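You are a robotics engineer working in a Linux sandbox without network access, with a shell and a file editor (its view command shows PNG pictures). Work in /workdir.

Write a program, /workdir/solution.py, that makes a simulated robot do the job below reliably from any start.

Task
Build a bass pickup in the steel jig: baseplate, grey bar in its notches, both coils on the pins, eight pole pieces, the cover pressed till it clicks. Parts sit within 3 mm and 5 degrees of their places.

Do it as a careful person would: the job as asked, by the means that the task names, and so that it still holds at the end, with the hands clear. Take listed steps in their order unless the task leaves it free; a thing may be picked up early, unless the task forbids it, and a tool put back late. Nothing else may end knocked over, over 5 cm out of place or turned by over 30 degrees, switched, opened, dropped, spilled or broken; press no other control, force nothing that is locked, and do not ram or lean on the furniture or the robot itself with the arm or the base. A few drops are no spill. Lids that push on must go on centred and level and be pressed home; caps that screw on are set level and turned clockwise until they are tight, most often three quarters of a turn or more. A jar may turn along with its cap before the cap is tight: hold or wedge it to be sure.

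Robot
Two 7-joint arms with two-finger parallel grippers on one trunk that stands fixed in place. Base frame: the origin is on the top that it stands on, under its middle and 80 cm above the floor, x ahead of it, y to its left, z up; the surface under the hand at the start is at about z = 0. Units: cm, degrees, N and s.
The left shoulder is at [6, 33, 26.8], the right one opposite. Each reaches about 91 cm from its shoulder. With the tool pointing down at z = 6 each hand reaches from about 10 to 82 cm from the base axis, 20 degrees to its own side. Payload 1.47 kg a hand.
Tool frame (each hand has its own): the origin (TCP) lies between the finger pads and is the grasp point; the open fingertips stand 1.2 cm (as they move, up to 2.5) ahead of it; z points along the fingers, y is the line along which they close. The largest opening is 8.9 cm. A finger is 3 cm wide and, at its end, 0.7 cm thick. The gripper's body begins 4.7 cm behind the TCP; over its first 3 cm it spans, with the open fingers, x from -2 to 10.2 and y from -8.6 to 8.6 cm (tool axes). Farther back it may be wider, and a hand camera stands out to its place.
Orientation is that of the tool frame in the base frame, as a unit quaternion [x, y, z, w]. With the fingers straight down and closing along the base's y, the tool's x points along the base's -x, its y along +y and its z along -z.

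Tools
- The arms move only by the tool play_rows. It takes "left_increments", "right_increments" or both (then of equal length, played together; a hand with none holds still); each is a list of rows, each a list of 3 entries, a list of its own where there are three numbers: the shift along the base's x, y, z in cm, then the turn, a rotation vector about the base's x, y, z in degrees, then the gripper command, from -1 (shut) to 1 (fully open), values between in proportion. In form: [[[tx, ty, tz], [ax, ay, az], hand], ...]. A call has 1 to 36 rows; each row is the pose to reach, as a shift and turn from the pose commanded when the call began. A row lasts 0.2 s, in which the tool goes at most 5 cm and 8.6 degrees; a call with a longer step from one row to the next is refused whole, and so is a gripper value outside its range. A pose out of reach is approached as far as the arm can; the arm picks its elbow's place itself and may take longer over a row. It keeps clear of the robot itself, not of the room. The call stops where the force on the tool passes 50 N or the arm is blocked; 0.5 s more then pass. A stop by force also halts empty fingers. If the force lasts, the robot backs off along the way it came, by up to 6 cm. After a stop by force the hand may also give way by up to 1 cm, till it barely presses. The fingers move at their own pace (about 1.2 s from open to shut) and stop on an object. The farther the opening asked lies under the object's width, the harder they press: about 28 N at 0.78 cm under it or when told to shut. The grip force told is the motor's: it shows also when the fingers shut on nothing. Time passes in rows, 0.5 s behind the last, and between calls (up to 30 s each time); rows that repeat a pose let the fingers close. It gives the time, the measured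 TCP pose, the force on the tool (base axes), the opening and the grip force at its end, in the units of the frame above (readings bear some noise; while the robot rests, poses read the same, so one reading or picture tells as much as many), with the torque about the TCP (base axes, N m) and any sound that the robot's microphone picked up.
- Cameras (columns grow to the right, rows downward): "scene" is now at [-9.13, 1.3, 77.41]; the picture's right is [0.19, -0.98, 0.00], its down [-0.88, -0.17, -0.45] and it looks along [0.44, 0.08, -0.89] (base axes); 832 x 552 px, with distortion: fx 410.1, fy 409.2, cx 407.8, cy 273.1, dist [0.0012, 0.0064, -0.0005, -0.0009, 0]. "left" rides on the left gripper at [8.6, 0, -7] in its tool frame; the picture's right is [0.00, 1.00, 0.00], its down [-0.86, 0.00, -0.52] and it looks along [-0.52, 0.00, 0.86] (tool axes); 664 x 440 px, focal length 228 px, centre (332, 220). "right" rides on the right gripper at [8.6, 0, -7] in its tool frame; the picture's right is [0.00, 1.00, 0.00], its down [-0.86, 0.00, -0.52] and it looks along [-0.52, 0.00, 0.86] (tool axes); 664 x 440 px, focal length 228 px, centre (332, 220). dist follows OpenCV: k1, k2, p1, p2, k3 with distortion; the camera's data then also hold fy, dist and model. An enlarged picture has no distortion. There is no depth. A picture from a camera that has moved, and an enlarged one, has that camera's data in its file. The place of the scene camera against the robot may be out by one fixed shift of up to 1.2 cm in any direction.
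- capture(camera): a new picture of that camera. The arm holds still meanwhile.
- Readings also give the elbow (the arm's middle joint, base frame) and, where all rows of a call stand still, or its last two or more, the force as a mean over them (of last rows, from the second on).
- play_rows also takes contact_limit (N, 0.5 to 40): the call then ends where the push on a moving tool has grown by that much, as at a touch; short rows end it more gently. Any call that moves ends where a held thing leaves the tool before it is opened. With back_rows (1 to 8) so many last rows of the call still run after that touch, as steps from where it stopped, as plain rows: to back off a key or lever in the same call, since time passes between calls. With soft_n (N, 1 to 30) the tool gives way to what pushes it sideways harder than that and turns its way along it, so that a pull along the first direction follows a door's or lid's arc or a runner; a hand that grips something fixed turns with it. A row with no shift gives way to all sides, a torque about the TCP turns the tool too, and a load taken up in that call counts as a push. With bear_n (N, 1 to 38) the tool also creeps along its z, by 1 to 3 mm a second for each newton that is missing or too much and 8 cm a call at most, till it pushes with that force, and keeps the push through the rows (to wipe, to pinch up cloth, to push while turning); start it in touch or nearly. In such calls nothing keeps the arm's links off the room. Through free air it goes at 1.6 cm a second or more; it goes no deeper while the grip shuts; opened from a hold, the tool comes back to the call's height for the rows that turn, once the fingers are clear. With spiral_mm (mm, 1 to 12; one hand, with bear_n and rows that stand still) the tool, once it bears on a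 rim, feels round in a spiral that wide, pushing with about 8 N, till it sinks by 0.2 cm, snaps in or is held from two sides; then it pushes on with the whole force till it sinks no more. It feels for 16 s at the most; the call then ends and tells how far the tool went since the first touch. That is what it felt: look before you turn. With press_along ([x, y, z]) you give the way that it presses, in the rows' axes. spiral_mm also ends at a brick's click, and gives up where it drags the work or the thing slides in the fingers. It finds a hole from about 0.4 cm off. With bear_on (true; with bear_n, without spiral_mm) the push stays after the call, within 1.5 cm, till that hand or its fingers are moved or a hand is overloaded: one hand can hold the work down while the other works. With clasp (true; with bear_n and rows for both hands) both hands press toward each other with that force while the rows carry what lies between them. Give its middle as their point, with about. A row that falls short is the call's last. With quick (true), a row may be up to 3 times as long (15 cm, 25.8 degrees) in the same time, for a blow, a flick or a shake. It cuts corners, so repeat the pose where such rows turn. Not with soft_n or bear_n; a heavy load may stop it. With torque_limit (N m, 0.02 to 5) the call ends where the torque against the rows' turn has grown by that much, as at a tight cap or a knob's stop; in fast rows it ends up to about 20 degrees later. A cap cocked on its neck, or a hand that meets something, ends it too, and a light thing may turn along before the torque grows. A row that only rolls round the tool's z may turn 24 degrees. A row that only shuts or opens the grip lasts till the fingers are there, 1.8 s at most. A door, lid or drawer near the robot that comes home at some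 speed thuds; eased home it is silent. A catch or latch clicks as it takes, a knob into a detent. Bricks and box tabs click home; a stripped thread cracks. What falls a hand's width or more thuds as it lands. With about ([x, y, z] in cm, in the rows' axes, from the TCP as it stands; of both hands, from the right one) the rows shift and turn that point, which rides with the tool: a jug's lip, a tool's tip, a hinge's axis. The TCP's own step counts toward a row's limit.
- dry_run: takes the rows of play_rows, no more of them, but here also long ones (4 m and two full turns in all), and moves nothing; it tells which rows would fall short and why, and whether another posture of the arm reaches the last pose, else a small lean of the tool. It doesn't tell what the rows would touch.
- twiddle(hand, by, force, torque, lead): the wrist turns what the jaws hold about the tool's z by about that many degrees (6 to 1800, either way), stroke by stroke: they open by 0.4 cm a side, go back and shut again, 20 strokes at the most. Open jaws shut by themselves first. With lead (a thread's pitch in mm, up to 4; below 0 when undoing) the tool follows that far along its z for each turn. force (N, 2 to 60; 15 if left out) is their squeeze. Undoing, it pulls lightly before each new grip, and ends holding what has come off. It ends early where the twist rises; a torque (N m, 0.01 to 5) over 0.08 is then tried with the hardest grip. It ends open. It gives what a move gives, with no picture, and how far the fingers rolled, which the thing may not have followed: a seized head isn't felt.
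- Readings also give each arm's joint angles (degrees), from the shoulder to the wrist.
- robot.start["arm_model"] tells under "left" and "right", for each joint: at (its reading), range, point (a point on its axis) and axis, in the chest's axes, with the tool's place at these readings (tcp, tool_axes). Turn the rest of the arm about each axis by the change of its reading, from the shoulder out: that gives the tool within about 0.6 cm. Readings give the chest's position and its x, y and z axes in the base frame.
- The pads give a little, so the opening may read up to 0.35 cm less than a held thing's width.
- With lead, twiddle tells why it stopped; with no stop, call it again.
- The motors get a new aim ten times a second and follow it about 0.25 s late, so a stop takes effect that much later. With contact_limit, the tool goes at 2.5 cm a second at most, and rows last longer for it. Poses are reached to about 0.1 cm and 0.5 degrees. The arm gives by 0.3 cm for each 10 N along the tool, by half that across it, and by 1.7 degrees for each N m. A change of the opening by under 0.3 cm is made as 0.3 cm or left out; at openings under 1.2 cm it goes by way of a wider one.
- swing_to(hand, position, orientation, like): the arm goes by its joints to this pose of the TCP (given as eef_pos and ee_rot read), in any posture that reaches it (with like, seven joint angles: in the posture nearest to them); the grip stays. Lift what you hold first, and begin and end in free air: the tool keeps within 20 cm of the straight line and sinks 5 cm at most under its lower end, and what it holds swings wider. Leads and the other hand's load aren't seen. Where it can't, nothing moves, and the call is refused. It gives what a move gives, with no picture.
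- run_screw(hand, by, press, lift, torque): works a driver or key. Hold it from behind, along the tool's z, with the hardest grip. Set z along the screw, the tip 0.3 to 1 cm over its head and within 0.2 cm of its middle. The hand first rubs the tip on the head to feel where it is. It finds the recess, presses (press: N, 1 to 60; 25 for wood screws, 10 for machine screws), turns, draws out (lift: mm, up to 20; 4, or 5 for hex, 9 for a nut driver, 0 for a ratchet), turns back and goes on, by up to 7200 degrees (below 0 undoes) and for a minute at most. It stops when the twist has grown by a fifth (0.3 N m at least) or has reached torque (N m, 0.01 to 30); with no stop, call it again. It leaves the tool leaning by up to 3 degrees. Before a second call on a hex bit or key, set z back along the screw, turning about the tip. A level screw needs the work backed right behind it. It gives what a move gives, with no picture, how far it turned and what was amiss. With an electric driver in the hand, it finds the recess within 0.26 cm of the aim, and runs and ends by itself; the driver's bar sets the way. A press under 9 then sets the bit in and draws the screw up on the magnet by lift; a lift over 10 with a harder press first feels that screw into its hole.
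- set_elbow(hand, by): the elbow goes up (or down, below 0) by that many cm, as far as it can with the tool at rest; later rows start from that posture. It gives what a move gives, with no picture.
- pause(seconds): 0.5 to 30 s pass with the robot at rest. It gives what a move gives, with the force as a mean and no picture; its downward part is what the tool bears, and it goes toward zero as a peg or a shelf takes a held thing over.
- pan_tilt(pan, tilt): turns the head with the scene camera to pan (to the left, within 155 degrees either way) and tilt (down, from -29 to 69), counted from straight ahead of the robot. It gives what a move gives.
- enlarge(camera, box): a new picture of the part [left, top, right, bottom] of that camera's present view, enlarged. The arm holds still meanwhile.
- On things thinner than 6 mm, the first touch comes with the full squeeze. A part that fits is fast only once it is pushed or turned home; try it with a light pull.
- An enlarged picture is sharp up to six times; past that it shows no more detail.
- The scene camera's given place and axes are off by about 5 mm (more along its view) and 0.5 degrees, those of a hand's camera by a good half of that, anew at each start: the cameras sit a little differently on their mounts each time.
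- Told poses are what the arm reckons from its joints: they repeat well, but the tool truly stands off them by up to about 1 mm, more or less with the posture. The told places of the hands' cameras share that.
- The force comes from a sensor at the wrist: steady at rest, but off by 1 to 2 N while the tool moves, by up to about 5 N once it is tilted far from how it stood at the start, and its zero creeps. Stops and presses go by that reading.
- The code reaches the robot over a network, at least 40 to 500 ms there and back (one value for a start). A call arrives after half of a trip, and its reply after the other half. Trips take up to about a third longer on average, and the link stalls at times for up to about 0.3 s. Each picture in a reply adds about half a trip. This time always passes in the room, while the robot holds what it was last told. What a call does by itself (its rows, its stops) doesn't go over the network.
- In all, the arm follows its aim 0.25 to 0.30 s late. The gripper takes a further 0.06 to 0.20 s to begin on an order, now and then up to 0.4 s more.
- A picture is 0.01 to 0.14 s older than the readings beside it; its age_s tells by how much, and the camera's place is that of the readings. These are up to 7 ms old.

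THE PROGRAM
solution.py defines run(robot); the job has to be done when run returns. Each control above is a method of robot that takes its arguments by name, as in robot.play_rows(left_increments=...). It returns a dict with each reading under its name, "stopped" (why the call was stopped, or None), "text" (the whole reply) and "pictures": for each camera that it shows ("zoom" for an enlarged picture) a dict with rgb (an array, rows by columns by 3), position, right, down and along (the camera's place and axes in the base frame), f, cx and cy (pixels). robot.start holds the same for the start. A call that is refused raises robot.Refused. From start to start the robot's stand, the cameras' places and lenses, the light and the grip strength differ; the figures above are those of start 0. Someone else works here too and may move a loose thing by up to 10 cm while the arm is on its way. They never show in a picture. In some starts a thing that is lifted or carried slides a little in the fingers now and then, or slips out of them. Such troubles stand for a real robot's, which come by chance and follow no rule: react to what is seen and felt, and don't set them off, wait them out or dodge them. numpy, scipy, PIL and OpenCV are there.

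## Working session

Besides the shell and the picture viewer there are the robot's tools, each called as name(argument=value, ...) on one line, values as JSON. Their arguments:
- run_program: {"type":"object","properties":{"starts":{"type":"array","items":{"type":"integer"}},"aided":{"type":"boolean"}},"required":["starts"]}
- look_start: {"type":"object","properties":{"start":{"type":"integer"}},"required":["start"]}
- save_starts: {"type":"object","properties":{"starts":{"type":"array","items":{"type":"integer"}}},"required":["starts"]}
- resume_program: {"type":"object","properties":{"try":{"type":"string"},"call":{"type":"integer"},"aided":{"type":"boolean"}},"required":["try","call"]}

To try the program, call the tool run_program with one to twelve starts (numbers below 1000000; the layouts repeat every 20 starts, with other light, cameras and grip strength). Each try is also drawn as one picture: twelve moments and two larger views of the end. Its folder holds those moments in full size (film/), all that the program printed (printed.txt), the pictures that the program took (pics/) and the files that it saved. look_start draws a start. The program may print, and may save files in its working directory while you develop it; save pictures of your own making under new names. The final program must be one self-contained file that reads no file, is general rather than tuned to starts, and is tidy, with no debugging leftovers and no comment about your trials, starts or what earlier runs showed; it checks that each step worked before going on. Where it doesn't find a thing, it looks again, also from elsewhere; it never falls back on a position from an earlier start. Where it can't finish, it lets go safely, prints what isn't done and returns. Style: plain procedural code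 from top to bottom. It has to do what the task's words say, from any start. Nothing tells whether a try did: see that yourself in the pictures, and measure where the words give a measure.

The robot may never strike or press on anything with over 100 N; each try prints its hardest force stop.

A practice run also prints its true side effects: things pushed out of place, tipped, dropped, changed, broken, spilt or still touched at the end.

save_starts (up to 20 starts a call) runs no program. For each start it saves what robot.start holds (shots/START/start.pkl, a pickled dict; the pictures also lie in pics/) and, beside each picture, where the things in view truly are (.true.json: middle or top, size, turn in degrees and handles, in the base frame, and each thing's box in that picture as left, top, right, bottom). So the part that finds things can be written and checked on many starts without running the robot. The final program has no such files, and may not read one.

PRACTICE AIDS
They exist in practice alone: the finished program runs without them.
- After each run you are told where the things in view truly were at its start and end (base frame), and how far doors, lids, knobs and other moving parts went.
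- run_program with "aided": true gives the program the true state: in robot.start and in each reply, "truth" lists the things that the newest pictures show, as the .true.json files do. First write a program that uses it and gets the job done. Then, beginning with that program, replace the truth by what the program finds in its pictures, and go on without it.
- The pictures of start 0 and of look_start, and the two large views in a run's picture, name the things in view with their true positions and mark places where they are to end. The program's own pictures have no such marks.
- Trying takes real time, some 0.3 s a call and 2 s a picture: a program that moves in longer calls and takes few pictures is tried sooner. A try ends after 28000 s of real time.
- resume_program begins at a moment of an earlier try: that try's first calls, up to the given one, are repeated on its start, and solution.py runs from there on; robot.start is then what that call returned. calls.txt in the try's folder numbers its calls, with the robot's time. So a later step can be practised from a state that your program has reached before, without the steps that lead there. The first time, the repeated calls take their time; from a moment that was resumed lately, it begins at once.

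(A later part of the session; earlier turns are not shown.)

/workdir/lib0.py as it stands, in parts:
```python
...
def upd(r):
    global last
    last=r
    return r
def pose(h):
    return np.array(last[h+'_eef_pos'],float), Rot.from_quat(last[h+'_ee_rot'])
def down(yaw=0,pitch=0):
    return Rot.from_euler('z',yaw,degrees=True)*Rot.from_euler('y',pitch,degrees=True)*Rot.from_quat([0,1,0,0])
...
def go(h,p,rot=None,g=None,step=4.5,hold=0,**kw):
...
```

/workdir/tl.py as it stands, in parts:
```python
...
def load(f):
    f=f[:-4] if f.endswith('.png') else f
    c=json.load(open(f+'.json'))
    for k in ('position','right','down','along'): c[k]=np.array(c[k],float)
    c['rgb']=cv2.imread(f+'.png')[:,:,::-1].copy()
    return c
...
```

```bash
cd /workdir; python3 -c "
import pickle
for s in range(20):
    d=pickle.load(open(f'shots/{s}/start.pkl','rb'))
    print(s,[(c,p['f'],p['cx'],p['cy'],p['rgb'].shape,'dist' in p) for c,p in d['pictures'].items()][1:], d['left_joint angles'],d['right_joint angles'])
"
cat lib0.py > solution.py; cat >> solution.py <<'EOF'
def run(robot):
    global R
    R=robot; upd(robot.start)
    h='left'
    go(h,(28.2,8.5,12),down(90))
    p0,r0=pose(h); C=np.zeros(6)
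    def step(d,n=1,hold=0):
        nonlocal C
        d=np.array(d,float); C=C+d
        rows=[[(d[:3]*k/n).tolist(),(d[3:]*k/n).tolist(),1] for k in range(1,n+1)]
        r=upd(robot.play_rows(left_increments=rows+rows[-1:]*hold))
        p,q=pose(h)
        e=np.r_[p-p0,(q*r0.inv()).as_rotvec(degrees=True)]
        print('cmd',np.round(C,2),'err',np.round(e-C,2),r['left_joint angles'])
    np.set_printoptions(suppress=True,precision=2,floatmode='fixed',sign=' ')
    for ax,s in ((0,.03),(1,.03),(5,.1)):
        for sg in (1,-1):
            for i in range(7):
                d=np.zeros(6); d[ax]=s*sg; step(d)
            print()
    for i in range(3):
        step([0,0,-1,0,0,0]);step([0,0,-1,0,0,0]);step([0,0,2,0,0,0])
    print()
    for i in range(2):
        for ax in (0,1,5):
            for sg in (1,-1):
                d=np.zeros(6); d[ax]=sg*(1 if ax<3 else 3); step(d)
    print()
    for i in range(3):
        step([0,0,-1,0,0,0],5,3);step([0,0,1,0,0,0],5,3)
EOF
```

```text
0 [('right', 228.0, 332.0, 220.0, (440, 664, 3), False), ('left', 228.0, 332.0, 220.0, (440, 664, 3), False)] [78.5, -50.8, -45.6, 131.0, -33.6, 89.6, -134.1] [47.7, -17.0, -10.1, 116.3, -3.0, 80.5, -141.4]
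1 [('right', 228.0, 332.0, 220.0, (440, 664, 3), False), ('left', 228.0, 332.0, 220.0, (440, 664, 3), False)] [39.9, -13.1, -13.7, 118.8, -3.2, 73.9, -152.5] [82.7, -23.5, -51.6, 124.9, -19.2, 71.3, -140.0]
2 [('right', 228.0, 332.0, 220.0, (440, 664, 3), False), ('left', 228.0, 332.0, 220.0, (440, 664, 3), False)] [-38.4, -30.6, 26.3, 130.6, 13.4, 77.7, 161.8] [30.3, 8.5, 10.1, 93.1, -1.5, 78.5, -139.4]
3 [('right', 228.0, 332.0, 220.0, (440, 664, 3), False), ('left', 228.0, 332.0, 220.0, (440, 664, 3), False)] [39.9, -11.5, -0.8, 116.5, -0.1, 75.1, -140.8] [60.6, -31.8, -24.2, 127.8, -12.6, 81.9, -138.4]
4 [('right', 228.0, 332.0, 220.0, (440, 664, 3), False), ('left', 228.0, 332.0, 220.0, (440, 664, 3), False)] [76.3, -39.8, -43.7, 124.4, -26.3, 87.0, -138.5] [29.6, 0.1, 3.9, 110.2, 0.0, 69.7, -146.5]
5 [('right', 228.0, 332.0, 220.0, (440, 664, 3), False), ('left', 228.0, 332.0, 220.0, (440, 664, 3), False)] [38.1, -20.3, -15.3, 121.7, -5.4, 78.0, -155.1] [63.5, -24.3, -24.9, 124.0, -10.1, 78.5, -137.6]
6 [('right', 228.0, 332.0, 220.0, (440, 664, 3), False), ('left', 228.0, 332.0, 220.0, (440, 664, 3), False)] [-71.2, -20.2, 49.0, 116.0, 15.4, 77.8, 152.6] [28.4, 5.9, 10.0, 96.1, -1.0, 78.0, -141.4]
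7 [('right', 228.0, 332.0, 220.0, (440, 664, 3), False), ('left', 228.0, 332.0, 220.0, (440, 664, 3), False)] [15.6, 2.9, 13.9, 98.4, -0.7, 78.7, -150.4] [76.6, -38.7, -43.1, 121.7, -25.4, 88.8, -138.9]
8 [('right', 228.0, 332.0, 220.0, (440, 664, 3), False), ('left', 228.0, 332.0, 220.0, (440, 664, 3), False)] [32.8, -32.8, -16.3, 125.7, -8.8, 86.0, -160.3] [49.7, -18.2, -12.3, 120.7, -3.9, 77.0, -141.2]
9 [('right', 228.0, 332.0, 220.0, (440, 664, 3), False), ('left', 228.0, 332.0, 220.0, (440, 664, 3), False)] [53.5, -29.1, -18.7, 127.8, -9.1, 80.1, -141.4] [59.7, -30.5, -23.1, 126.3, -11.6, 82.3, -138.9]
10 [('right', 228.0, 332.0, 220.0, (440, 664, 3), False), ('left', 228.0, 332.0, 220.0, (440, 664, 3), False)] [-25.9, -16.2, 10.8, 119.7, 3.4, 76.4, 163.6] [31.0, 1.4, 3.7, 96.5, -0.1, 82.0, -145.3]
11 [('right', 228.0, 332.0, 220.0, (440, 664, 3), False), ('left', 228.0, 332.0, 220.0, (440, 664, 3), False)] [46.9, -13.7, -7.9, 113.7, -1.9, 79.9, -140.5] [61.9, -38.0, -24.7, 125.8, -14.9, 89.7, -137.9]
12 [('right', 228.0, 332.0, 220.0, (440, 664, 3), False), ('left', 228.0, 332.0, 220.0, (440, 664, 3), False)] [-67.5, -19.7, 36.9, 109.5, 11.8, 86.6, 147.2] [27.3, 4.2, 9.7, 96.9, -0.7, 79.0, -142.9]
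13 [('right', 228.0, 332.0, 220.0, (440, 664, 3), False), ('left', 228.0, 332.0, 220.0, (440, 664, 3), False)] [39.8, -12.8, -1.3, 116.9, -0.3, 75.9, -141.4] [74.8, -41.2, -44.2, 128.4, -27.6, 84.5, -138.4]
14 [('right', 228.0, 332.0, 220.0, (440, 664, 3), False), ('left', 228.0, 332.0, 220.0, (440, 664, 3), False)] [-42.6, -15.2, 18.9, 115.3, 5.0, 79.2, 154.8] [29.7, 8.7, 10.4, 100.9, -1.7, 70.4, -139.5]
15 [('right', 228.0, 332.0, 220.0, (440, 664, 3), False), ('left', 228.0, 332.0, 220.0, (440, 664, 3), False)] [37.0, -14.9, 0.0, 119.1, -0.1, 75.9, -143.0] [77.4, -37.3, -45.8, 126.2, -25.9, 82.5, -138.1]
16 [('right', 228.0, 332.0, 220.0, (440, 664, 3), False), ('left', 228.0, 332.0, 220.0, (440, 664, 3), False)] [49.3, -17.1, -11.4, 116.7, -3.4, 80.1, -141.0] [74.5, -41.4, -45.8, 132.1, -28.7, 80.8, -138.1]
17 [('right', 228.0, 332.0, 220.0, (440, 664, 3), False), ('left', 228.0, 332.0, 220.0, (440, 664, 3), False)] [39.8, -12.5, -13.5, 121.8, -3.1, 70.3, -152.5] [78.8, -34.2, -47.8, 127.0, -25.2, 78.7, -138.3]
18 [('right', 228.0, 332.0, 220.0, (440, 664, 3), False), ('left', 228.0, 332.0, 220.0, (440, 664, 3), False)] [60.8, -21.0, -22.0, 119.9, -7.9, 79.7, -138.5] [78.2, -35.2, -48.9, 130.6, -26.6, 75.8, -137.9]
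19 [('right', 228.0, 332.0, 220.0, (440, 664, 3), False), ('left', 228.0, 332.0, 220.0, (440, 664, 3), False)] [48.6, -15.8, -10.7, 121.4, -3.0, 74.2, -140.8] [61.4, -32.1, -24.5, 126.5, -12.8, 83.4, -138.2]
```

run_program(starts=[0])

```text
start 0: the program ran to its end; ended at 75 s after 70 calls; force stops 0; side effects: none; picture: runs/004_start0/film.png
truly, at the start (base frame, cm): brass baseplate middle [34.7, 31.5, 2.5], turned -90.0 degrees; grey bar middle [20.8, 31.5, 2.6], turned -90.0 degrees; copper coil middle [26.7, 31.5, 2.2], turned -90.0 degrees; copper coil middle [31.7, 21.0, 2.2], turned 0.0 degrees; pole piece middle [20.7, -4.0, 2.7], turned -90.0 degrees; pole piece middle [20.7, -8.2, 2.7], turned -90.0 degrees; pole piece middle [20.7, -12.4, 2.7], turned -90.0 degrees; pole piece middle [20.7, -16.6, 2.7], turned -90.0 degrees; pole piece middle [24.9, -4.0, 2.7], turned -90.0 degrees; pole piece middle [24.9, -8.2, 2.7], turned -90.0 degrees; pole piece middle [24.9, -12.4, 2.7], turned -90.0 degrees; pole piece middle [24.9, -16.6, 2.7], turned -90.0 degrees; black pickup cover middle [33.0, -5.0, 2.7], turned 0.0 degrees; black neck bolt middle [45.0, 34.0, 4.0], turned -98.0 degrees; mahogany trial block middle [45.0, 34.0, 1.8], turned -98.0 degrees; pencil middle [47.5, 17.0, 0.8], turned -82.0 degrees
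truly, at the end (base frame, cm): brass baseplate middle [34.7, 31.5, 2.5], turned -90.0 degrees; grey bar middle [20.8, 31.5, 2.6], turned -90.0 degrees; copper coil middle [26.7, 31.5, 2.2], turned -90.0 degrees; copper coil middle [31.7, 21.0, 2.2], turned 0.0 degrees; pole piece middle [20.7, -4.0, 2.7], turned -90.0 degrees; pole piece middle [20.7, -8.2, 2.7], turned -90.0 degrees; pole piece middle [20.7, -12.4, 2.7], turned -90.0 degrees; pole piece middle [20.7, -16.6, 2.7], turned -90.0 degrees; pole piece middle [24.9, -4.0, 2.7], turned -90.0 degrees; pole piece middle [24.9, -8.2, 2.7], turned -90.0 degrees; pole piece middle [24.9, -12.4, 2.7], turned -90.0 degrees; pole piece middle [24.9, -16.6, 2.7], turned -90.0 degrees; black pickup cover middle [33.0, -5.0, 2.7], turned 0.0 degrees; steel pickup jig middle [28.2, 8.5, 2.7], turned -90.0 degrees; pickup assembly board middle [28.2, 8.5, 2.3], turned -90.0 degrees; cardboard sheet middle [33.8, 8.0, 0.2], turned -89.0 degrees
  0.00  0.00  0.00  0.00  0.00] err [-0.01 -0.01  0.03 -0.40 -0.57 -0.24] [74.0, -19.3, -27.0, 153.9, -12.6, 43.9, -32.5]

cmd [ 1.00  0.00  0.00  0.00  0.00  0.00] err [ 0.00 -0.06  0.03 -0.32 -0.49 -0.24] [73.9, -17.7, -28.0, 152.5, -12.0, 43.8, -34.1]
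cmd [ 0.00  0.00  0.00  0.00  0.00  0.00] err [-0.02 -0.02  0.02 -0.32 -0.49 -0.24] [73.8, -19.3, -26.7, 153.9, -12.5, 44.0, -32.5]
cmd [ 0.00  1.00  0.00  0.00  0.00  0.00] err [-0.09 -0.06  0.06 -0.40 -0.57 -0.24] [72.7, -21.0, -26.9, 155.2, -13.5, 44.3, -32.8]
cmd [ 0.00  0.00  0.00  0.00  0.00  0.00] err [-0.08 -0.03  0.03 -0.32 -0.49 -0.24] [73.6, -19.2, -26.4, 153.9, -12.4, 44.0, -32.5]
cmd [ 0.00  0.00  0.00  0.00  0.00  3.00] err [ 0.01  0.00  0.03 -0.31 -0.49 -0.25] [73.0, -19.1, -26.0, 153.9, -12.0, 43.9, -29.9]
cmd [ 0.00  0.00  0.00  0.00  0.00  0.00] err [ 0.01  0.02  0.02 -0.32 -0.49 -0.49] [73.4, -19.1, -26.4, 153.9, -12.3, 43.9, -33.0]
cmd [ 1.00  0.00  0.00  0.00  0.00  0.00] err [ 0.02  0.00  0.00 -0.32 -0.49 -0.49] [73.2, -17.7, -27.4, 152.6, -11.8, 43.7, -34.6]
cmd [ 0.00  0.00  0.00  0.00  0.00  0.00] err [ 0.00 -0.01 -0.02 -0.32 -0.49 -0.49] [73.2, -19.1, -26.1, 153.9, -12.2, 43.8, -33.0]
cmd [ 0.00  1.00  0.00  0.00  0.00  0.00] err [-0.07 -0.02 -0.04 -0.41 -0.40 -0.49] [72.1, -20.8, -26.3, 155.3, -13.2, 44.1, -33.3]
cmd [ 0.00  0.00  0.00  0.00  0.00  0.00] err [-0.01 -0.08  0.01 -0.32 -0.49 -0.49] [73.0, -19.0, -25.9, 153.8, -12.0, 43.9, -33.0]
cmd [ 0.00  0.00  0.00  0.00  0.00  3.00] err [-0.01 -0.08  0.01 -0.32 -0.49 -0.57] [72.5, -18.9, -25.3, 153.8, -11.7, 43.8, -30.3]
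cmd [ 0.00  0.00  0.00  0.00  0.00  0.00] err [-0.01 -0.06  0.00 -0.32 -0.49 -0.00] [72.8, -18.9, -25.7, 153.8, -11.9, 43.9, -32.8]

cmd [ 0.00  0.00 -1.00  0.00  0.00  0.00] err [-0.01 -0.04  0.03 -0.32 -0.49 -0.00] [72.9, -17.4, -26.0, 154.5, -11.5, 41.7, -33.1]
cmd [ 0.00  0.00  0.00  0.00  0.00  0.00] err [-0.06 -0.02  0.04 -0.32 -0.49 -0.00] [74.5, -19.4, -27.4, 153.9, -12.9, 44.1, -32.0]
cmd [ 0.00  0.00 -1.00  0.00  0.00  0.00] err [-0.03 -0.01 -0.02 -0.32 -0.49 -0.00] [74.7, -17.7, -27.8, 154.6, -12.4, 41.7, -32.4]
cmd [ 0.00  0.00  0.00  0.00  0.00  0.00] err [-0.08 -0.03 -0.01 -0.32 -0.49 -0.00] [74.3, -19.2, -27.2, 153.9, -12.7, 44.0, -32.1]
cmd [ 0.00  0.00 -1.00  0.00  0.00  0.00] err [-0.05 -0.05  0.05 -0.32 -0.49 -0.00] [74.4, -17.7, -27.5, 154.6, -12.3, 41.8, -32.5]
cmd [ 0.00  0.00  0.00  0.00  0.00  0.00] err [-0.05 -0.04  0.06 -0.32 -0.49 -0.00] [74.1, -19.3, -27.0, 153.8, -12.6, 44.0, -32.2]
```

```bash
cd /workdir; head -60 $(ls -d runs/* | tail -1)/printed.txt
```

```text
left go [28.2  8.5 12. ] -> [28.22, 8.55, 11.98] [0.709, -0.705, -0.004, 0.0] None [-0.2, 0.2, -0.3] 8.9 3.1 []
cmd [ 0.03  0.00  0.00  0.00  0.00  0.00] err [-0.04  0.00 -0.01 -0.16 -0.00 -0.16] [73.3, -18.7, -26.3, 153.5, -11.6, 44.4, -33.3]
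cmd [ 0.06  0.00  0.00  0.00  0.00  0.00] err [-0.06  0.00  0.00 -0.16 -0.00 -0.16] [73.3, -18.7, -26.3, 153.5, -11.6, 44.4, -33.3]
cmd [ 0.09  0.00  0.00  0.00  0.00  0.00] err [ 0.01  0.00  0.01 -0.16 -0.00 -0.16] [73.3, -18.6, -26.4, 153.4, -11.5, 44.3, -33.4]
cmd [ 0.12  0.00  0.00  0.00  0.00  0.00] err [-0.02  0.00  0.01 -0.16 -0.00 -0.16] [73.3, -18.6, -26.4, 153.4, -11.5, 44.3, -33.4]
cmd [ 0.15  0.00  0.00  0.00  0.00  0.00] err [-0.05  0.00  0.01 -0.16 -0.00 -0.16] [73.3, -18.6, -26.4, 153.4, -11.5, 44.3, -33.4]
cmd [ 0.18  0.00  0.00  0.00  0.00  0.00] err [ 0.02 -0.08  0.00 -0.16 -0.00 -0.16] [73.3, -18.3, -26.5, 153.1, -11.4, 44.3, -33.6]
cmd [ 0.21  0.00  0.00  0.00  0.00  0.00] err [-0.01 -0.09  0.01 -0.16 -0.00 -0.16] [73.3, -18.3, -26.5, 153.1, -11.4, 44.3, -33.6]

cmd [ 0.18  0.00  0.00  0.00  0.00  0.00] err [ 0.02 -0.09  0.01 -0.16 -0.00 -0.16] [73.3, -18.3, -26.5, 153.1, -11.4, 44.3, -33.6]
cmd [ 0.15  0.00  0.00  0.00  0.00  0.00] err [ 0.05 -0.09  0.01 -0.16 -0.00 -0.16] [73.3, -18.3, -26.5, 153.1, -11.4, 44.3, -33.6]
cmd [ 0.12  0.00  0.00  0.00  0.00  0.00] err [-0.03 -0.01  0.00 -0.16 -0.00 -0.16] [73.2, -18.6, -26.4, 153.4, -11.5, 44.3, -33.5]
cmd [ 0.09  0.00  0.00  0.00  0.00  0.00] err [-0.00 -0.01 -0.01 -0.16 -0.00 -0.16] [73.3, -18.6, -26.4, 153.4, -11.5, 44.3, -33.5]
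cmd [ 0.06  0.00  0.00  0.00  0.00  0.00] err [ 0.03 -0.01  0.00 -0.16 -0.00 -0.16] [73.3, -18.6, -26.4, 153.4, -11.5, 44.3, -33.5]
cmd [ 0.03  0.00  0.00  0.00  0.00  0.00] err [-0.07 -0.02 -0.01 -0.16 -0.00 -0.16] [73.3, -18.7, -26.2, 153.5, -11.5, 44.3, -33.3]
cmd [ 0.00  0.00  0.00  0.00  0.00  0.00] err [-0.03 -0.02 -0.01 -0.16 -0.00 -0.16] [73.3, -18.7, -26.2, 153.5, -11.5, 44.3, -33.3]

cmd [ 0.00  0.03  0.00  0.00  0.00  0.00] err [-0.03 -0.05 -0.01 -0.16 -0.00 -0.16] [73.3, -18.7, -26.2, 153.5, -11.5, 44.3, -33.3]
cmd [ 0.00  0.06  0.00  0.00  0.00  0.00] err [-0.03 -0.08 -0.01 -0.16 -0.00 -0.16] [73.3, -18.7, -26.2, 153.5, -11.5, 44.3, -33.3]
cmd [ 0.00  0.09  0.00  0.00  0.00  0.00] err [-0.03 -0.03 -0.01 -0.16 -0.00 -0.16] [73.2, -18.9, -26.2, 153.6, -11.6, 44.4, -33.3]
cmd [ 0.00  0.12  0.00  0.00  0.00  0.00] err [-0.03 -0.07 -0.01 -0.16 -0.00 -0.16] [73.2, -18.9, -26.2, 153.6, -11.6, 44.4, -33.3]
cmd [ 0.00  0.15  0.00  0.00  0.00  0.00] err [-0.03 -0.10 -0.01 -0.16 -0.00 -0.16] [73.2, -18.9, -26.2, 153.6, -11.6, 44.4, -33.3]
cmd [ 0.00  0.18  0.00  0.00  0.00  0.00] err [-0.03 -0.13 -0.01 -0.16 -0.00 -0.16] [73.2, -18.9, -26.2, 153.6, -11.6, 44.4, -33.3]
cmd [ 0.00  0.21  0.00  0.00  0.00  0.00] err [-0.03 -0.02 -0.01 -0.16 -0.00 -0.16] [73.0, -19.1, -26.2, 153.8, -11.8, 44.4, -33.3]

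cmd [ 0.00  0.18  0.00  0.00  0.00  0.00] err [-0.02 -0.00  0.00 -0.16 -0.00 -0.16] [73.1, -19.1, -26.2, 153.8, -11.8, 44.4, -33.3]
cmd [ 0.00  0.15  0.00  0.00  0.00  0.00] err [-0.02 -0.10 -0.01 -0.16 -0.00 -0.16] [73.1, -18.8, -26.2, 153.6, -11.6, 44.4, -33.3]
cmd [ 0.00  0.12  0.00  0.00  0.00  0.00] err [-0.03 -0.06 -0.02 -0.16 -0.00 -0.16] [73.1, -18.8, -26.2, 153.6, -11.6, 44.3, -33.3]
cmd [ 0.00  0.09  0.00  0.00  0.00  0.00] err [-0.03 -0.03 -0.01 -0.16 -0.00 -0.16] [73.1, -18.8, -26.2, 153.6, -11.6, 44.3, -33.3]
cmd [ 0.00  0.06  0.00  0.00  0.00  0.00] err [-0.03 -0.00 -0.02 -0.16 -0.00 -0.16] [73.1, -18.8, -26.2, 153.6, -11.6, 44.3, -33.3]
cmd [ 0.00  0.03  0.00  0.00  0.00  0.00] err [ 0.00 -0.05 -0.05 -0.16 -0.00 -0.16] [73.2, -18.6, -26.2, 153.5, -11.5, 44.3, -33.3]
cmd [ 0.00  0.00  0.00  0.00  0.00  0.00] err [-0.01 -0.02 -0.05 -0.16 -0.00 -0.16] [73.2, -18.6, -26.2, 153.5, -11.5, 44.3, -33.3]

cmd [ 0.00  0.00  0.00  0.00  0.00  0.10] err [ 0.00 -0.02 -0.05 -0.16 -0.00 -0.26] [73.2, -18.6, -26.2, 153.5, -11.5, 44.3, -33.3]
cmd [ 0.00  0.00  0.00  0.00  0.00  0.20] err [-0.01 -0.02 -0.05 -0.16 -0.00 -0.36] [73.2, -18.6, -26.2, 153.5, -11.5, 44.3, -33.3]
cmd [ 0.00  0.00  0.00  0.00  0.00  0.30] err [-0.01 -0.02 -0.05 -0.16 -0.00 -0.46] [73.2, -18.6, -26.2, 153.5, -11.5, 44.3, -33.3]
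cmd [ 0.00  0.00  0.00  0.00  0.00  0.40] err [-0.02 -0.02 -0.05  0.00 -0.49 -0.08] [73.0, -18.8, -25.7, 153.7, -12.1, 44.1, -32.2]
cmd [ 0.00  0.00  0.00  0.00  0.00  0.50] err [-0.01 -0.02 -0.05  0.00 -0.49 -0.18] [73.0, -18.8, -25.7, 153.7, -12.1, 44.1, -32.2]
cmd [ 0.00  0.00  0.00  0.00  0.00  0.60] err [-0.02 -0.02 -0.05  0.00 -0.49 -0.28] [73.0, -18.8, -25.7, 153.7, -12.1, 44.1, -32.2]
cmd [ 0.00  0.00  0.00  0.00  0.00  0.70] err [-0.02 -0.02 -0.05  0.00 -0.49 -0.38] [73.0, -18.8, -25.7, 153.7, -12.1, 44.1, -32.2]

cmd [ 0.00  0.00  0.00  0.00  0.00  0.60] err [-0.02 -0.02 -0.05  0.00 -0.49 -0.28] [73.0, -18.8, -25.7, 153.7, -12.1, 44.1, -32.2]
cmd [ 0.00  0.00  0.00  0.00  0.00  0.50] err [-0.02 -0.02 -0.05  0.00 -0.49 -0.18] [73.0, -18.8, -25.7, 153.7, -12.1, 44.1, -32.2]
cmd [ 0.00  0.00  0.00  0.00  0.00  0.40] err [-0.02 -0.02 -0.05  0.00 -0.49 -0.08] [73.0, -18.8, -25.7, 153.7, -12.1, 44.1, -32.2]
cmd [ 0.00  0.00  0.00  0.00  0.00  0.30] err [-0.02 -0.02 -0.05  0.00 -0.49  0.02] [73.0, -18.8, -25.7, 153.7, -12.1, 44.1, -32.2]
cmd [ 0.00  0.00  0.00  0.00  0.00  0.20] err [-0.02 -0.02 -0.05  0.00 -0.49  0.12] [73.0, -18.8, -25.7, 153.7, -12.1, 44.1, -32.2]
cmd [ 0.00  0.00  0.00  0.00  0.00  0.10] err [-0.01 -0.02 -0.05  0.00 -0.49 -0.26] [73.0, -18.8, -25.8, 153.7, -12.1, 44.1, -32.7]
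cmd [ 0.00  0.00  0.00  0.00  0.00  0.00] err [-0.02 -0.02 -0.05  0.00 -0.49 -0.16] [73.0, -18.8, -25.8, 153.7, -12.1, 44.1, -32.7]

cmd [ 0.00  0.00 -1.00  0.00  0.00  0.00] err [-0.03 -0.01 -0.05  0.00 -0.49 -0.16] [73.1, -17.2, -26.2, 154.4, -11.7, 41.9, -33.1]
cmd [ 0.00  0.00 -2.00  0.00  0.00  0.00] err [-0.01 -0.03  0.05 -0.24 -0.57 -0.24] [73.2, -15.7, -26.5, 155.1, -11.2, 39.5, -33.6]
cmd [ 0.00  0.00  0.00  0.00  0.00  0.00] err [-0.02 -0.07  0.01 -0.40 -0.57 -0.24] [72.5, -19.0, -25.4, 153.9, -11.8, 43.8, -33.1]
cmd [ 0.00  0.00 -1.00  0.00  0.00  0.00] err [-0.01  0.00  0.04 -0.32 -0.49 -0.24] [72.6, -17.4, -25.8, 154.6, -11.4, 41.7, -33.4]
cmd [ 0.00  0.00 -2.00  0.00  0.00  0.00] err [ 0.01 -0.01  0.01 -0.32 -0.49 -0.24] [72.8, -15.6, -26.2, 155.2, -10.9, 39.3, -33.9]
cmd [ 0.00  0.00  0.00  0.00  0.00  0.00] err [-0.07 -0.03  0.02 -0.40 -0.57 -0.24] [74.5, -19.4, -27.4, 153.9, -12.8, 44.0, -32.2]
cmd [ 0.00  0.00 -1.00  0.00  0.00  0.00] err [-0.03 -0.03  0.02 -0.32 -0.49 -0.24] [74.6, -17.6, -27.8, 154.5, -12.4, 41.8, -32.7]
cmd [ 0.00  0.00 -2.00  0.00  0.00  0.00] err [-0.01 -0.01  0.01 -0.32 -0.49 -0.24] [74.8, -16.0, -28.2, 155.1, -11.9, 39.5, -33.1]
cmd [ 0.00  0.00  0.00  0.00  0.00  0.00] err [-0.01 -0.01  0.03 -0.40 -0.57 -0.24] [74.0, -19.3, -27.0, 153.9, -12.6, 43.9, -32.5]

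cmd [ 1.00  0.00  0.00  0.00  0.00  0.00] err [ 0.00 -0.06  0.03 -0.32 -0.49 -0.24] [73.9, -17.7, -28.0, 152.5, -12.0, 43.8, -34.1]
```

```bash
cd /workdir; cat lib0.py > solution.py; cat >> solution.py <<'EOF'
def dry(h,p,rot):
    p0,r0=pose(h)
    d=np.array(p,float)-p0; w=(rot*r0.inv()).as_rotvec(degrees=True)
    r=R.dry_run(**{h+'_increments':[[d.tolist(),w.tolist(),1]]})
    print(h,p,{k:v for k,v in r.items() if k!='text'} if 0 else r['text'])
def run(robot):
    global R
    R=robot; upd(robot.start)
    h='left'
    go(h,(28.2,15,14),down(90))
    for y in (21.5,26.5,31.5,36.5):
        dry(h,(20.8,y,4.8),down(90))
    for y in (21.5,26.5,31.5,36.5):
        r=go(h,(20.8,y,10),down(90)); print(r['left_joint angles'],r['left_elbow'])
        r=go(h,(20.8,y,6),down(90)); print(r['left_joint angles'],r['left_elbow'])
        r=go(h,(20.8,y,10),down(90))
    robot.capture(camera='scene')
    for p in [(34.7,36.5,7),(30,36.5,7),(26.7,36.5,7),(26.7,31.5,7),(26.7,21.5,7),(28.2,13.5,8),(28.2,-1.5,8),(28.2,21.5,8),(18,31.5,7),(16,31.5,7),(30,35,25)]:
        r=go(h,p,down(90)); print(r['left_joint angles'],r['left_elbow'])
    h='right'
    go(h,(28.2,-10,14),down(-90))
    for p in [(20.7,-14,7),(20.7,-20,7),(20.7,-26.6,7),(20.7,-26.6,5.5),(20.7,-26.6,9),(28.2,-1.5,9),(28.2,13.5,9),(28.2,13.5,19),(25,25,9),(20.8,31.5,8),(20.8,36.5,8)]:
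        r=go(h,p,down(-90)); print(r['right_joint angles'],r['right_elbow'])
EOF
```

```text
(no output)
```

run_program(starts=[0])

```text
start 0: the program ran to its end; ended at 49 s after 41 calls; force stops 0; side effects: none; picture: runs/005_start0/film.png
truly, at the start (base frame, cm): brass baseplate middle [34.7, 31.5, 2.5], turned -90.0 degrees; grey bar middle [20.8, 31.5, 2.6], turned -90.0 degrees; copper coil middle [26.7, 31.5, 2.2], turned -90.0 degrees; copper coil middle [31.7, 21.0, 2.2], turned 0.0 degrees; pole piece middle [20.7, -4.0, 2.7], turned -90.0 degrees; pole piece middle [20.7, -8.2, 2.7], turned -90.0 degrees; pole piece middle [20.7, -12.4, 2.7], turned -90.0 degrees; pole piece middle [20.7, -16.6, 2.7], turned -90.0 degrees; pole piece middle [24.9, -4.0, 2.7], turned -90.0 degrees; pole piece middle [24.9, -8.2, 2.7], turned -90.0 degrees; pole piece middle [24.9, -12.4, 2.7], turned -90.0 degrees; pole piece middle [24.9, -16.6, 2.7], turned -90.0 degrees; black pickup cover middle [33.0, -5.0, 2.7], turned 0.0 degrees; black neck bolt middle [45.0, 34.0, 4.0], turned -98.0 degrees; mahogany trial block middle [45.0, 34.0, 1.8], turned -98.0 degrees; pencil middle [47.5, 17.0, 0.8], turned -82.0 degrees
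truly, at the end (base frame, cm): brass baseplate middle [34.7, 31.5, 2.5], turned -90.0 degrees; grey bar middle [20.8, 31.5, 2.6], turned -90.0 degrees; copper coil middle [26.7, 31.5, 2.2], turned -90.0 degrees; copper coil middle [31.7, 21.0, 2.2], turned 0.0 degrees; pole piece middle [20.7, -4.0, 2.7], turned -90.0 degrees; pole piece middle [20.7, -8.2, 2.7], turned -90.0 degrees; pole piece middle [20.7, -12.4, 2.7], turned -90.0 degrees; pole piece middle [20.7, -16.6, 2.7], turned -90.0 degrees; pole piece middle [24.9, -4.0, 2.7], turned -90.0 degrees; pole piece middle [24.9, -8.2, 2.7], turned -90.0 degrees; pole piece middle [24.9, -12.4, 2.7], turned -90.0 degrees; pole piece middle [24.9, -16.6, 2.7], turned -90.0 degrees; black pickup cover middle [33.0, -5.0, 2.7], turned 0.0 degrees; steel pickup jig middle [28.2, 8.5, 2.7], turned -90.0 degrees; pickup assembly board middle [28.2, 8.5, 2.3], turned -90.0 degrees; cardboard sheet middle [33.8, 8.0, 0.2], turned -89.0 degrees
truly, parts that move: right bench drawer slides from 0 (shut) to 340 (open) mm: 0 at the start, 0 to 0 on the way, 0 at the end
.39, 15.3]
left go [16.  31.5  7. ] -> [21.08, 28.51, 7.45] [0.71, -0.705, 0.0, 0.001] None [0.0, 0.0, -0.1] 8.9 30.6 []
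[63.7, -116.0, -73.7, 181.3, -73.0, 115.6, -24.5] [-1.5, 59.39, 15.3]
left go [30 35 25] -> [30.02, 34.96, 24.88] [-0.705, 0.709, 0.001, -0.001] None [0.1, -0.2, -0.4] 8.9 33.1 []
[78.9, -87.6, -42.8, 146.1, -46.9, 112.0, -35.5] [3.9, 62.3, 31.88]
right go [ 28.2 -10.   14. ] -> [28.23, -10.05, 14.01] [0.708, 0.706, 0.001, -0.001] None [0.5, 0.4, 0.1] 8.9 36.2 []
right go [ 20.7 -14.    7. ] -> [20.69, -13.97, 6.99] [0.706, 0.708, 0.001, 0.001] None [-0.1, 0.4, 0.7] 8.9 37.5 []
[42.8, -30.2, 12.8, 173.7, 10.6, 36.3, -44.8] [-2.39, -39.19, 54.71]
right go [ 20.7 -20.    7. ] -> [20.71, -20.0, 6.98] [0.706, 0.708, -0.002, -0.001] None [0.4, 0.7, 0.3] 8.9 38.7 []
[30.1, -46.1, 18.6, 181.1, 19.1, 45.4, -60.7] [-10.1, -40.4, 50.71]
right go [ 20.7 -26.6   7. ] -> [20.72, -20.08, 6.99] [0.706, 0.708, -0.003, -0.001] None [-0.1, 0.5, 0.4] 8.9 39.6 []
[27.7, -46.8, 22.1, 181.0, 22.3, 46.2, -62.9] [-10.91, -39.58, 50.41]
right go [ 20.7 -26.6   5.5] -> [20.72, -20.08, 7.0] [0.706, 0.708, -0.003, -0.001] None [-0.2, 0.4, 0.2] 8.9 40.5 []
[27.8, -46.8, 22.0, 181.0, 22.3, 46.2, -62.9] [-10.91, -39.7, 50.38]
right go [ 20.7 -26.6   9. ] -> [20.72, -20.08, 6.99] [0.706, 0.708, -0.003, -0.001] None [0.0, 0.4, 0.3] 8.9 41.4 []
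[27.8, -46.8, 22.0, 181.0, 22.3, 46.2, -62.9] [-10.91, -39.7, 50.38]
right go [28.2 -1.5  9. ] -> [28.17, -1.45, 9.02] [0.706, 0.708, -0.001, 0.001] None [0.3, 0.0, -0.2] 8.9 43.3 []
[17.3, -2.8, 37.8, 145.0, 2.6, 37.4, -37.1] [7.58, -29.09, 56.31]
right go [28.2 13.5  9. ] -> [28.18, 13.48, 8.89] [0.71, 0.705, 0.001, 0.001] None [-0.1, 0.7, -0.1] 8.9 44.9 []
[30.3, 23.2, 36.3, 116.4, -19.1, 46.1, -11.7] [17.82, -22.52, 52.09]
right go [28.2 13.5 19. ] -> [28.2, 13.47, 19.14] [0.707, 0.707, 0.001, -0.002] None [0.4, 0.3, 0.5] 8.9 46.2 []
[26.6, 13.3, 40.7, 110.3, -9.8, 59.7, -18.6] [14.01, -25.21, 54.38]
right go [25 25  9] -> [26.15, 20.95, 12.48] [0.707, 0.707, -0.001, -0.001] None [0.4, 0.2, 0.2] 8.9 47.5 []
[38.8, 31.4, 36.6, 98.6, -21.4, 57.3, -6.8] [18.69, -18.71, 49.62]
right go [20.8 31.5  8. ] -> [26.14, 20.94, 12.53] [0.707, 0.707, -0.001, -0.002] None [0.4, 0.4, 0.3] 8.9 48.5 []
[38.7, 31.2, 36.6, 98.8, -21.4, 57.1, -6.9] [18.7, -18.8, 49.71]
right go [20.8 36.5  8. ] -> [26.14, 20.94, 12.53] [0.707, 0.707, -0.001, -0.002] None [0.4, 0.4, 0.2] 8.9 49.4 []
[38.7, 31.2, 36.6, 98.8, -21.4, 57.1, -6.9] [18.7, -18.8, 49.71]
```

```bash
cd /workdir; cat $(ls -d runs/* | tail -1)/printed.txt
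```

```text
left go [28.2 15.  14. ] -> [28.18, 15.02, 13.94] [0.708, -0.706, 0.0, -0.001] None [0.0, 0.1, -0.5] 8.9 3.1 []
left (20.8, 21.5, 4.8) every row is in reach
left (20.8, 26.5, 4.8) left hand would fall short: row 1 (row 1: joint 2, 4 at its end (1 is at the shoulder); short by 0.8 cm and 0.0 degrees; another posture of the arm reaches the last pose)
left (20.8, 31.5, 4.8) left hand would fall short: row 1 (row 1: joint 2, 4 at its end (1 is at the shoulder); short by 3.0 cm and 0.0 degrees; no clear posture reaches the last pose from here; it does with the tool turned by [-11.0, 11.0, 0.0] degrees about the base axes)
left (20.8, 36.5, 4.8) left hand would fall short: row 1 (row 1: joint 2, 4 at its end (1 is at the shoulder); short by 4.3 cm and 0.0 degrees; no clear posture reaches the last pose from here; it does with the tool turned by [-15.0, 0.0, 0.0] degrees about the base axes)
left go [20.8 21.5 10. ] -> [20.8, 21.49, 10.07] [0.708, -0.707, 0.003, -0.001] None [-0.4, 0.1, -0.2] 8.9 5.1 []
[53.6, -59.8, -22.6, 180.0, -22.8, 59.6, -36.3] [-6.0, 52.6, 45.7]
left go [20.8 21.5  6. ] -> [20.8, 21.49, 5.96] [0.708, -0.706, -0.004, 0.004] None [-0.3, 0.2, 0.1] 8.9 6.0 []
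[65.9, -54.2, -47.3, 181.0, -47.2, 53.8, -23.5] [0.71, 54.39, 46.81]
left go [20.8 21.5 10. ] -> [20.77, 21.46, 10.07] [-0.705, 0.71, -0.001, 0.001] None [0.3, -0.2, -0.2] 8.9 6.9 []
left go [20.8 26.5 10. ] -> [20.85, 26.54, 10.01] [0.708, -0.707, 0.002, 0.001] None [0.2, 0.1, 0.1] 8.9 8.0 []
[57.2, -85.2, -47.7, 181.1, -47.8, 84.2, -31.8] [-6.4, 59.4, 32.81]
left go [20.8 26.5  6. ] -> [21.01, 26.42, 6.09] [0.708, -0.706, -0.004, 0.0] None [-0.2, -0.1, -0.4] 8.9 9.2 []
[70.8, -115.7, -80.7, 181.0, -80.0, 115.9, -17.9] [2.07, 59.99, 14.8]
left go [20.8 26.5 10. ] -> [20.63, 26.59, 9.88] [-0.705, 0.709, -0.004, 0.004] None [0.5, -0.3, -0.7] 8.9 10.1 []
left go [20.8 31.5 10. ] -> [20.68, 29.05, 9.92] [0.708, -0.706, 0.0, 0.001] None [0.2, -0.6, -0.2] 8.9 11.2 []
[65.9, -113.0, -61.4, 179.3, -61.5, 113.3, -24.5] [-1.2, 60.4, 17.68]
left go [20.8 31.5  6. ] -> [20.68, 29.04, 9.92] [0.708, -0.707, 0.0, 0.001] None [-0.1, -0.6, -0.3] 8.9 12.1 []
[66.1, -112.9, -61.4, 179.3, -61.5, 113.3, -24.4] [-1.09, 60.39, 17.71]
left go [20.8 31.5 10. ] -> [20.68, 29.04, 9.92] [0.708, -0.707, 0.0, 0.001] None [0.2, -0.6, -0.2] 8.9 13.1 []
left go [20.8 36.5 10. ] -> [20.68, 29.04, 9.92] [0.708, -0.707, 0.0, 0.001] None [0.2, -0.7, -0.2] 8.9 14.0 []
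[66.1, -112.9, -61.4, 179.3, -61.5, 113.3, -24.4] [-1.09, 60.39, 17.71]
left go [20.8 36.5  6. ] -> [20.68, 29.04, 9.92] [0.708, -0.707, 0.0, 0.001] None [0.0, -0.5, -0.1] 8.9 14.9 []
[66.1, -112.9, -61.4, 179.3, -61.5, 113.3, -24.4] [-1.09, 60.39, 17.71]
left go [20.8 36.5 10. ] -> [20.68, 29.04, 9.92] [0.708, -0.707, 0.0, 0.001] None [0.3, -0.5, -0.2] 8.9 15.8 []
left go [34.7 36.5  7. ] -> [34.7, 36.53, 6.97] [0.708, -0.706, -0.002, 0.002] None [0.0, 0.0, -0.2] 8.9 17.7 []
[71.6, -93.5, -79.0, 156.6, -81.0, 97.7, -41.4] [1.59, 62.4, 26.01]
left go [30.  36.5  7. ] -> [29.97, 36.43, 6.99] [0.707, -0.707, 0.004, -0.005] None [-0.1, -0.1, -0.5] 8.9 18.8 []
[59.7, -96.4, -77.3, 166.3, -79.7, 98.8, -43.9] [-4.3, 60.79, 24.71]
left go [26.7 36.5  7. ] -> [26.72, 36.48, 7.0] [-0.706, 0.708, 0.0, -0.001] None [0.0, 0.1, -0.5] 8.9 19.7 []
[51.2, -98.7, -75.7, 171.8, -77.0, 100.7, -47.1] [-8.29, 58.9, 23.7]
left go [26.7 31.5  7. ] -> [26.62, 31.57, 7.07] [-0.707, 0.708, 0.003, -0.001] None [0.1, -0.3, -0.3] 8.9 20.8 []
[63.3, -95.7, -74.5, 172.3, -75.3, 98.1, -34.2] [-2.6, 61.51, 25.29]
left go [26.7 21.5  7. ] -> [26.75, 21.47, 6.93] [-0.707, 0.707, -0.001, 0.002] None [0.2, -0.3, 0.1] 8.9 22.1 []
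[94.3, -87.4, -76.0, 167.1, -76.0, 90.7, -8.2] [13.28, 61.81, 29.4]
left go [28.2 13.5  8. ] -> [28.17, 13.63, 8.02] [-0.707, 0.708, 0.0, -0.002] None [-0.1, 0.0, -0.1] 8.9 24.0 []
[117.9, -81.4, -77.3, 155.9, -74.8, 87.1, 4.3] [24.0, 56.1, 32.29]
left go [28.2 -1.5  8. ] -> [28.29, -1.54, 7.98] [0.707, -0.707, -0.003, 0.001] None [0.0, -0.4, 0.0] 8.9 25.5 []
[154.1, -75.2, -85.1, 133.3, -75.6, 83.4, 17.3] [33.69, 40.61, 34.7]
left go [28.2 21.5  8. ] -> [28.25, 21.46, 8.07] [-0.706, 0.708, -0.001, 0.002] None [-0.1, -0.2, -0.1] 8.9 28.3 []
[96.1, -86.9, -74.1, 164.2, -74.2, 91.4, -9.3] [14.09, 61.5, 29.81]
left go [18.  31.5  7. ] -> [21.21, 28.35, 7.33] [0.71, -0.705, 0.003, 0.001] None [0.2, -0.3, -0.4] 8.9 29.7 []
[63.7, -115.9, -74.5, 181.3, -73.8, 115.2, -24.5] [-1.41, 59.39, 15.3]
left go [16.  31.5  7. ] -> [21.08, 28.51, 7.45] [0.71, -0.705, 0.0, 0.001] None [0.0, 0.0, -0.1] 8.9 30.6 []
[63.7, -116.0, -73.7, 181.3, -73.0, 115.6, -24.5] [-1.5, 59.39, 15.3]
left go [30 35 25] -> [30.02, 34.96, 24.88] [-0.705, 0.709, 0.001, -0.001] None [0.1, -0.2, -0.4] 8.9 33.1 []
[78.9, -87.6, -42.8, 146.1, -46.9, 112.0, -35.5] [3.9, 62.3, 31.88]
right go [ 28.2 -10.   14. ] -> [28.23, -10.05, 14.01] [0.708, 0.706, 0.001, -0.001] None [0.5, 0.4, 0.1] 8.9 36.2 []
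right go [ 20.7 -14.    7. ] -> [20.69, -13.97, 6.99] [0.706, 0.708, 0.001, 0.001] None [-0.1, 0.4, 0.7] 8.9 37.5 []
[42.8, -30.2, 12.8, 173.7, 10.6, 36.3, -44.8] [-2.39, -39.19, 54.71]
right go [ 20.7 -20.    7. ] -> [20.71, -20.0, 6.98] [0.706, 0.708, -0.002, -0.001] None [0.4, 0.7, 0.3] 8.9 38.7 []
[30.1, -46.1, 18.6, 181.1, 19.1, 45.4, -60.7] [-10.1, -40.4, 50.71]
right go [ 20.7 -26.6   7. ] -> [20.72, -20.08, 6.99] [0.706, 0.708, -0.003, -0.001] None [-0.1, 0.5, 0.4] 8.9 39.6 []
[27.7, -46.8, 22.1, 181.0, 22.3, 46.2, -62.9] [-10.91, -39.58, 50.41]
right go [ 20.7 -26.6   5.5] -> [20.72, -20.08, 7.0] [0.706, 0.708, -0.003, -0.001] None [-0.2, 0.4, 0.2] 8.9 40.5 []
[27.8, -46.8, 22.0, 181.0, 22.3, 46.2, -62.9] [-10.91, -39.7, 50.38]
right go [ 20.7 -26.6   9. ] -> [20.72, -20.08, 6.99] [0.706, 0.708, -0.003, -0.001] None [0.0, 0.4, 0.3] 8.9 41.4 []
[27.8, -46.8, 22.0, 181.0, 22.3, 46.2, -62.9] [-10.91, -39.7, 50.38]
right go [28.2 -1.5  9. ] -> [28.17, -1.45, 9.02] [0.706, 0.708, -0.001, 0.001] None [0.3, 0.0, -0.2] 8.9 43.3 []
[17.3, -2.8, 37.8, 145.0, 2.6, 37.4, -37.1] [7.58, -29.09, 56.31]
right go [28.2 13.5  9. ] -> [28.18, 13.48, 8.89] [0.71, 0.705, 0.001, 0.001] None [-0.1, 0.7, -0.1] 8.9 44.9 []
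[30.3, 23.2, 36.3, 116.4, -19.1, 46.1, -11.7] [17.82, -22.52, 52.09]
right go [28.2 13.5 19. ] -> [28.2, 13.47, 19.14] [0.707, 0.707, 0.001, -0.002] None [0.4, 0.3, 0.5] 8.9 46.2 []
[26.6, 13.3, 40.7, 110.3, -9.8, 59.7, -18.6] [14.01, -25.21, 54.38]
right go [25 25  9] -> [26.15, 20.95, 12.48] [0.707, 0.707, -0.001, -0.001] None [0.4, 0.2, 0.2] 8.9 47.5 []
[38.8, 31.4, 36.6, 98.6, -21.4, 57.3, -6.8] [18.69, -18.71, 49.62]
right go [20.8 31.5  8. ] -> [26.14, 20.94, 12.53] [0.707, 0.707, -0.001, -0.002] None [0.4, 0.4, 0.3] 8.9 48.5 []
[38.7, 31.2, 36.6, 98.8, -21.4, 57.1, -6.9] [18.7, -18.8, 49.71]
right go [20.8 36.5  8. ] -> [26.14, 20.94, 12.53] [0.707, 0.707, -0.001, -0.002] None [0.4, 0.4, 0.2] 8.9 49.4 []
[38.7, 31.2, 36.6, 98.8, -21.4, 57.1, -6.9] [18.7, -18.8, 49.71]
```

```bash
cd /workdir; cat > kin.py <<'EOF'
import numpy as np
from scipy.spatial.transform import Rotation as Rot
def fk(m,q):
    Rm=np.eye(3); t=np.zeros(3); ax=[]; pt=[]
    for a,p,d in zip(m['axis'],m['point'],np.radians(np.array(q)-m['at'])):
        a=np.array(a)/np.linalg.norm(a); p=np.array(p)
        ax.append(Rm@a); pt.append(Rm@p+t)
        Q=Rot.from_rotvec(a*d).as_matrix()
        t=Rm@(p-Q@p)+t; Rm=Rm@Q
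    return Rm@m['tcp']+t+[0,0,26.8], Rm@np.array(m['tool_axes']).T, np.array(ax), np.array(pt)+[0,0,26.8]
def ik(m,p,Rt,q0,it=200):
    q=np.array(q0,float); lo,hi=np.array(m['range']).T
    for i in range(it):
        pp,RR,ax,pt=fk(m,q)
        e=np.r_[p-pp,20*Rot.from_matrix(Rt@RR.T).as_rotvec()]
        J=np.vstack([np.cross(ax,pp-pt).T,20*ax.T])
        Ji=J.T@np.linalg.inv(J@J.T+.5*np.eye(6))
        pull=np.zeros(7); pull[2]=-np.radians(q[2])*.3 if i<it-10 else 0
        d=Ji@e+(np.eye(7)-np.linalg.pinv(J)@J)@pull
        d*=min(1,.3/max(1e-9,abs(d).max()))
        q=np.clip(q+np.degrees(d),lo,hi)
    return q,np.linalg.norm(e)
EOF
python3 -c "
from kin import *
import pickle
np.set_printoptions(precision=1,suppress=True)
def down(yaw=0,pitch=0):
    return (Rot.from_euler('z',yaw,degrees=True)*Rot.from_euler('y',pitch,degrees=True)*Rot.from_quat([0,1,0,0])).as_matrix()
M=pickle.load(open('shots/0/start.pkl','rb'))['arm_model']
print(fk(M['left'],[117.9, -81.4, -77.3, 155.9, -74.8, 87.1, 4.3])[:2])
for h,P,yaw in [('left',(20.8,36.5,4.8),90),('left',(20.8,31.5,4.8),90),('left',(20.8,21.5,4.8),90),('left',(34.7,36.5,4),90),('left',(28.2,13.5,6),90),('left',(28.2,-1.5,6),90),('left',(28.2,-1.5,16),90),('right',(20.7,-26.6,5),-90),('right',(28.2,13.5,6),-90)]:
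    for seed in ([0,0,0,130,0,50,0],[0,0,0,130,170,-50,0],[0,0,0,130,-170,-50,0]):
        best=None
        for q7 in (-120,0,120):
            s=np.array(seed,float); s[6]=q7
            q,e=ik(M[h],np.array(P),down(yaw),s,60)
            if best is None or e<best[1]: best=(q,e)
        print(h,P,best[0],round(best[1],2))
"

```

```text
(array([28.2, 13.6,  8. ]), array([[-0., -1., -0.],
       [-1.,  0., -0.],
       [ 0.,  0., -1.]]))
left (20.8, 36.5, 4.8) [ -13.3  -81.8   -0.3  181.    -0.3   67.4 -103.2] 13.14
left (20.8, 36.5, 4.8) [ -4.   -9.4  -7.9 162.5 175.  -26.8  80.8] 1.06
left (20.8, 36.5, 4.8) [ -22.5   -9.4    7.9  162.5 -175.   -26.8   72.7] 1.06
left (20.8, 31.5, 4.8) [  5.8 -91.8  -0.1 181.   -0.1  75.6 -84.2] 14.27
left (20.8, 31.5, 4.8) [ 100.1  -56.2  -69.8  173.5  114.   -58.7 -175. ] 0.8
left (20.8, 31.5, 4.8) [  -3.6  -10.     7.9  163.2 -175.   -26.8   91.5] 0.97
left (20.8, 21.5, 4.8) [ 37.8 -42.9   0.1 181.    0.2  37.9 -52.2] 4.31
left (20.8, 21.5, 4.8) [ 42.3  -3.   -4.2 155.5 175.  -27.4 128.5] 2.14
left (20.8, 21.5, 4.8) [  33.4   -3.     4.2  155.5 -175.   -27.4  127.2] 2.13
left (34.7, 36.5, 4) [ -6.9 -10.2  -0.  165.6   0.   24.7 -96.9] 0.0
left (34.7, 36.5, 4) [-14.2  14.1   8.5 134.9 175.  -31.2  87.5] 0.55
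left (34.7, 36.5, 4) [   0.3   14.1   -8.5  134.9 -175.   -31.2   78.6] 0.55
left (28.2, 13.5, 6) [ 41.3 -13.7   0.  163.8   0.   29.9 -48.7] 0.0
left (28.2, 13.5, 6) [ -21.8   33.8   79.5  138.5  131.   -46.4 -175. ] 0.48
left (28.2, 13.5, 6) [  49.    12.1   -8.8  133.2 -175.   -34.9  127.7] 0.94
left (28.2, -1.5, 6) [ 57.2   6.3   0.  141.1   0.   32.6 -32.8] 0.0
left (28.2, -1.5, 6) [ 52.3  29.8   6.8 105.8 175.  -44.6 151.6] 0.13
left (28.2, -1.5, 6) [  62.2   29.8   -6.8  105.8 -175.   -44.6  142.9] 0.13
left (28.2, -1.5, 16) [ 57.2  -6.2   0.  135.7   0.   50.5 -32.8] 0.0
left (28.2, -1.5, 16) [ 50.3  21.3   9.  100.8 175.  -58.1 150.8] 0.71
left (28.2, -1.5, 16) [  64.2   21.3   -9.   100.8 -175.   -58.1  143.7] 0.71
right (20.7, -26.6, 5) [ 23.5 -67.3   0.2 181.    0.2  55.9 -66.6] 10.56
right (20.7, -26.6, 5) [ 110.6  -37.2  -65.6  168.2  126.5  -43.3 -175. ] 0.1
right (20.7, -26.6, 5) [  14.6   -8.3    7.8  160.9 -175.   -27.3  110.1] 1.26
right (28.2, 13.5, 6) [ 64.4  22.3   0.1 117.7  -0.   40.  -25.5] 0.0
right (28.2, 13.5, 6) [ 61.6  49.9   5.6  71.2 175.  -59.1 157.7] 0.02
right (28.2, 13.5, 6) [  67.4   49.9   -5.6   71.2 -175.   -59.1  151.2] 0.02
```

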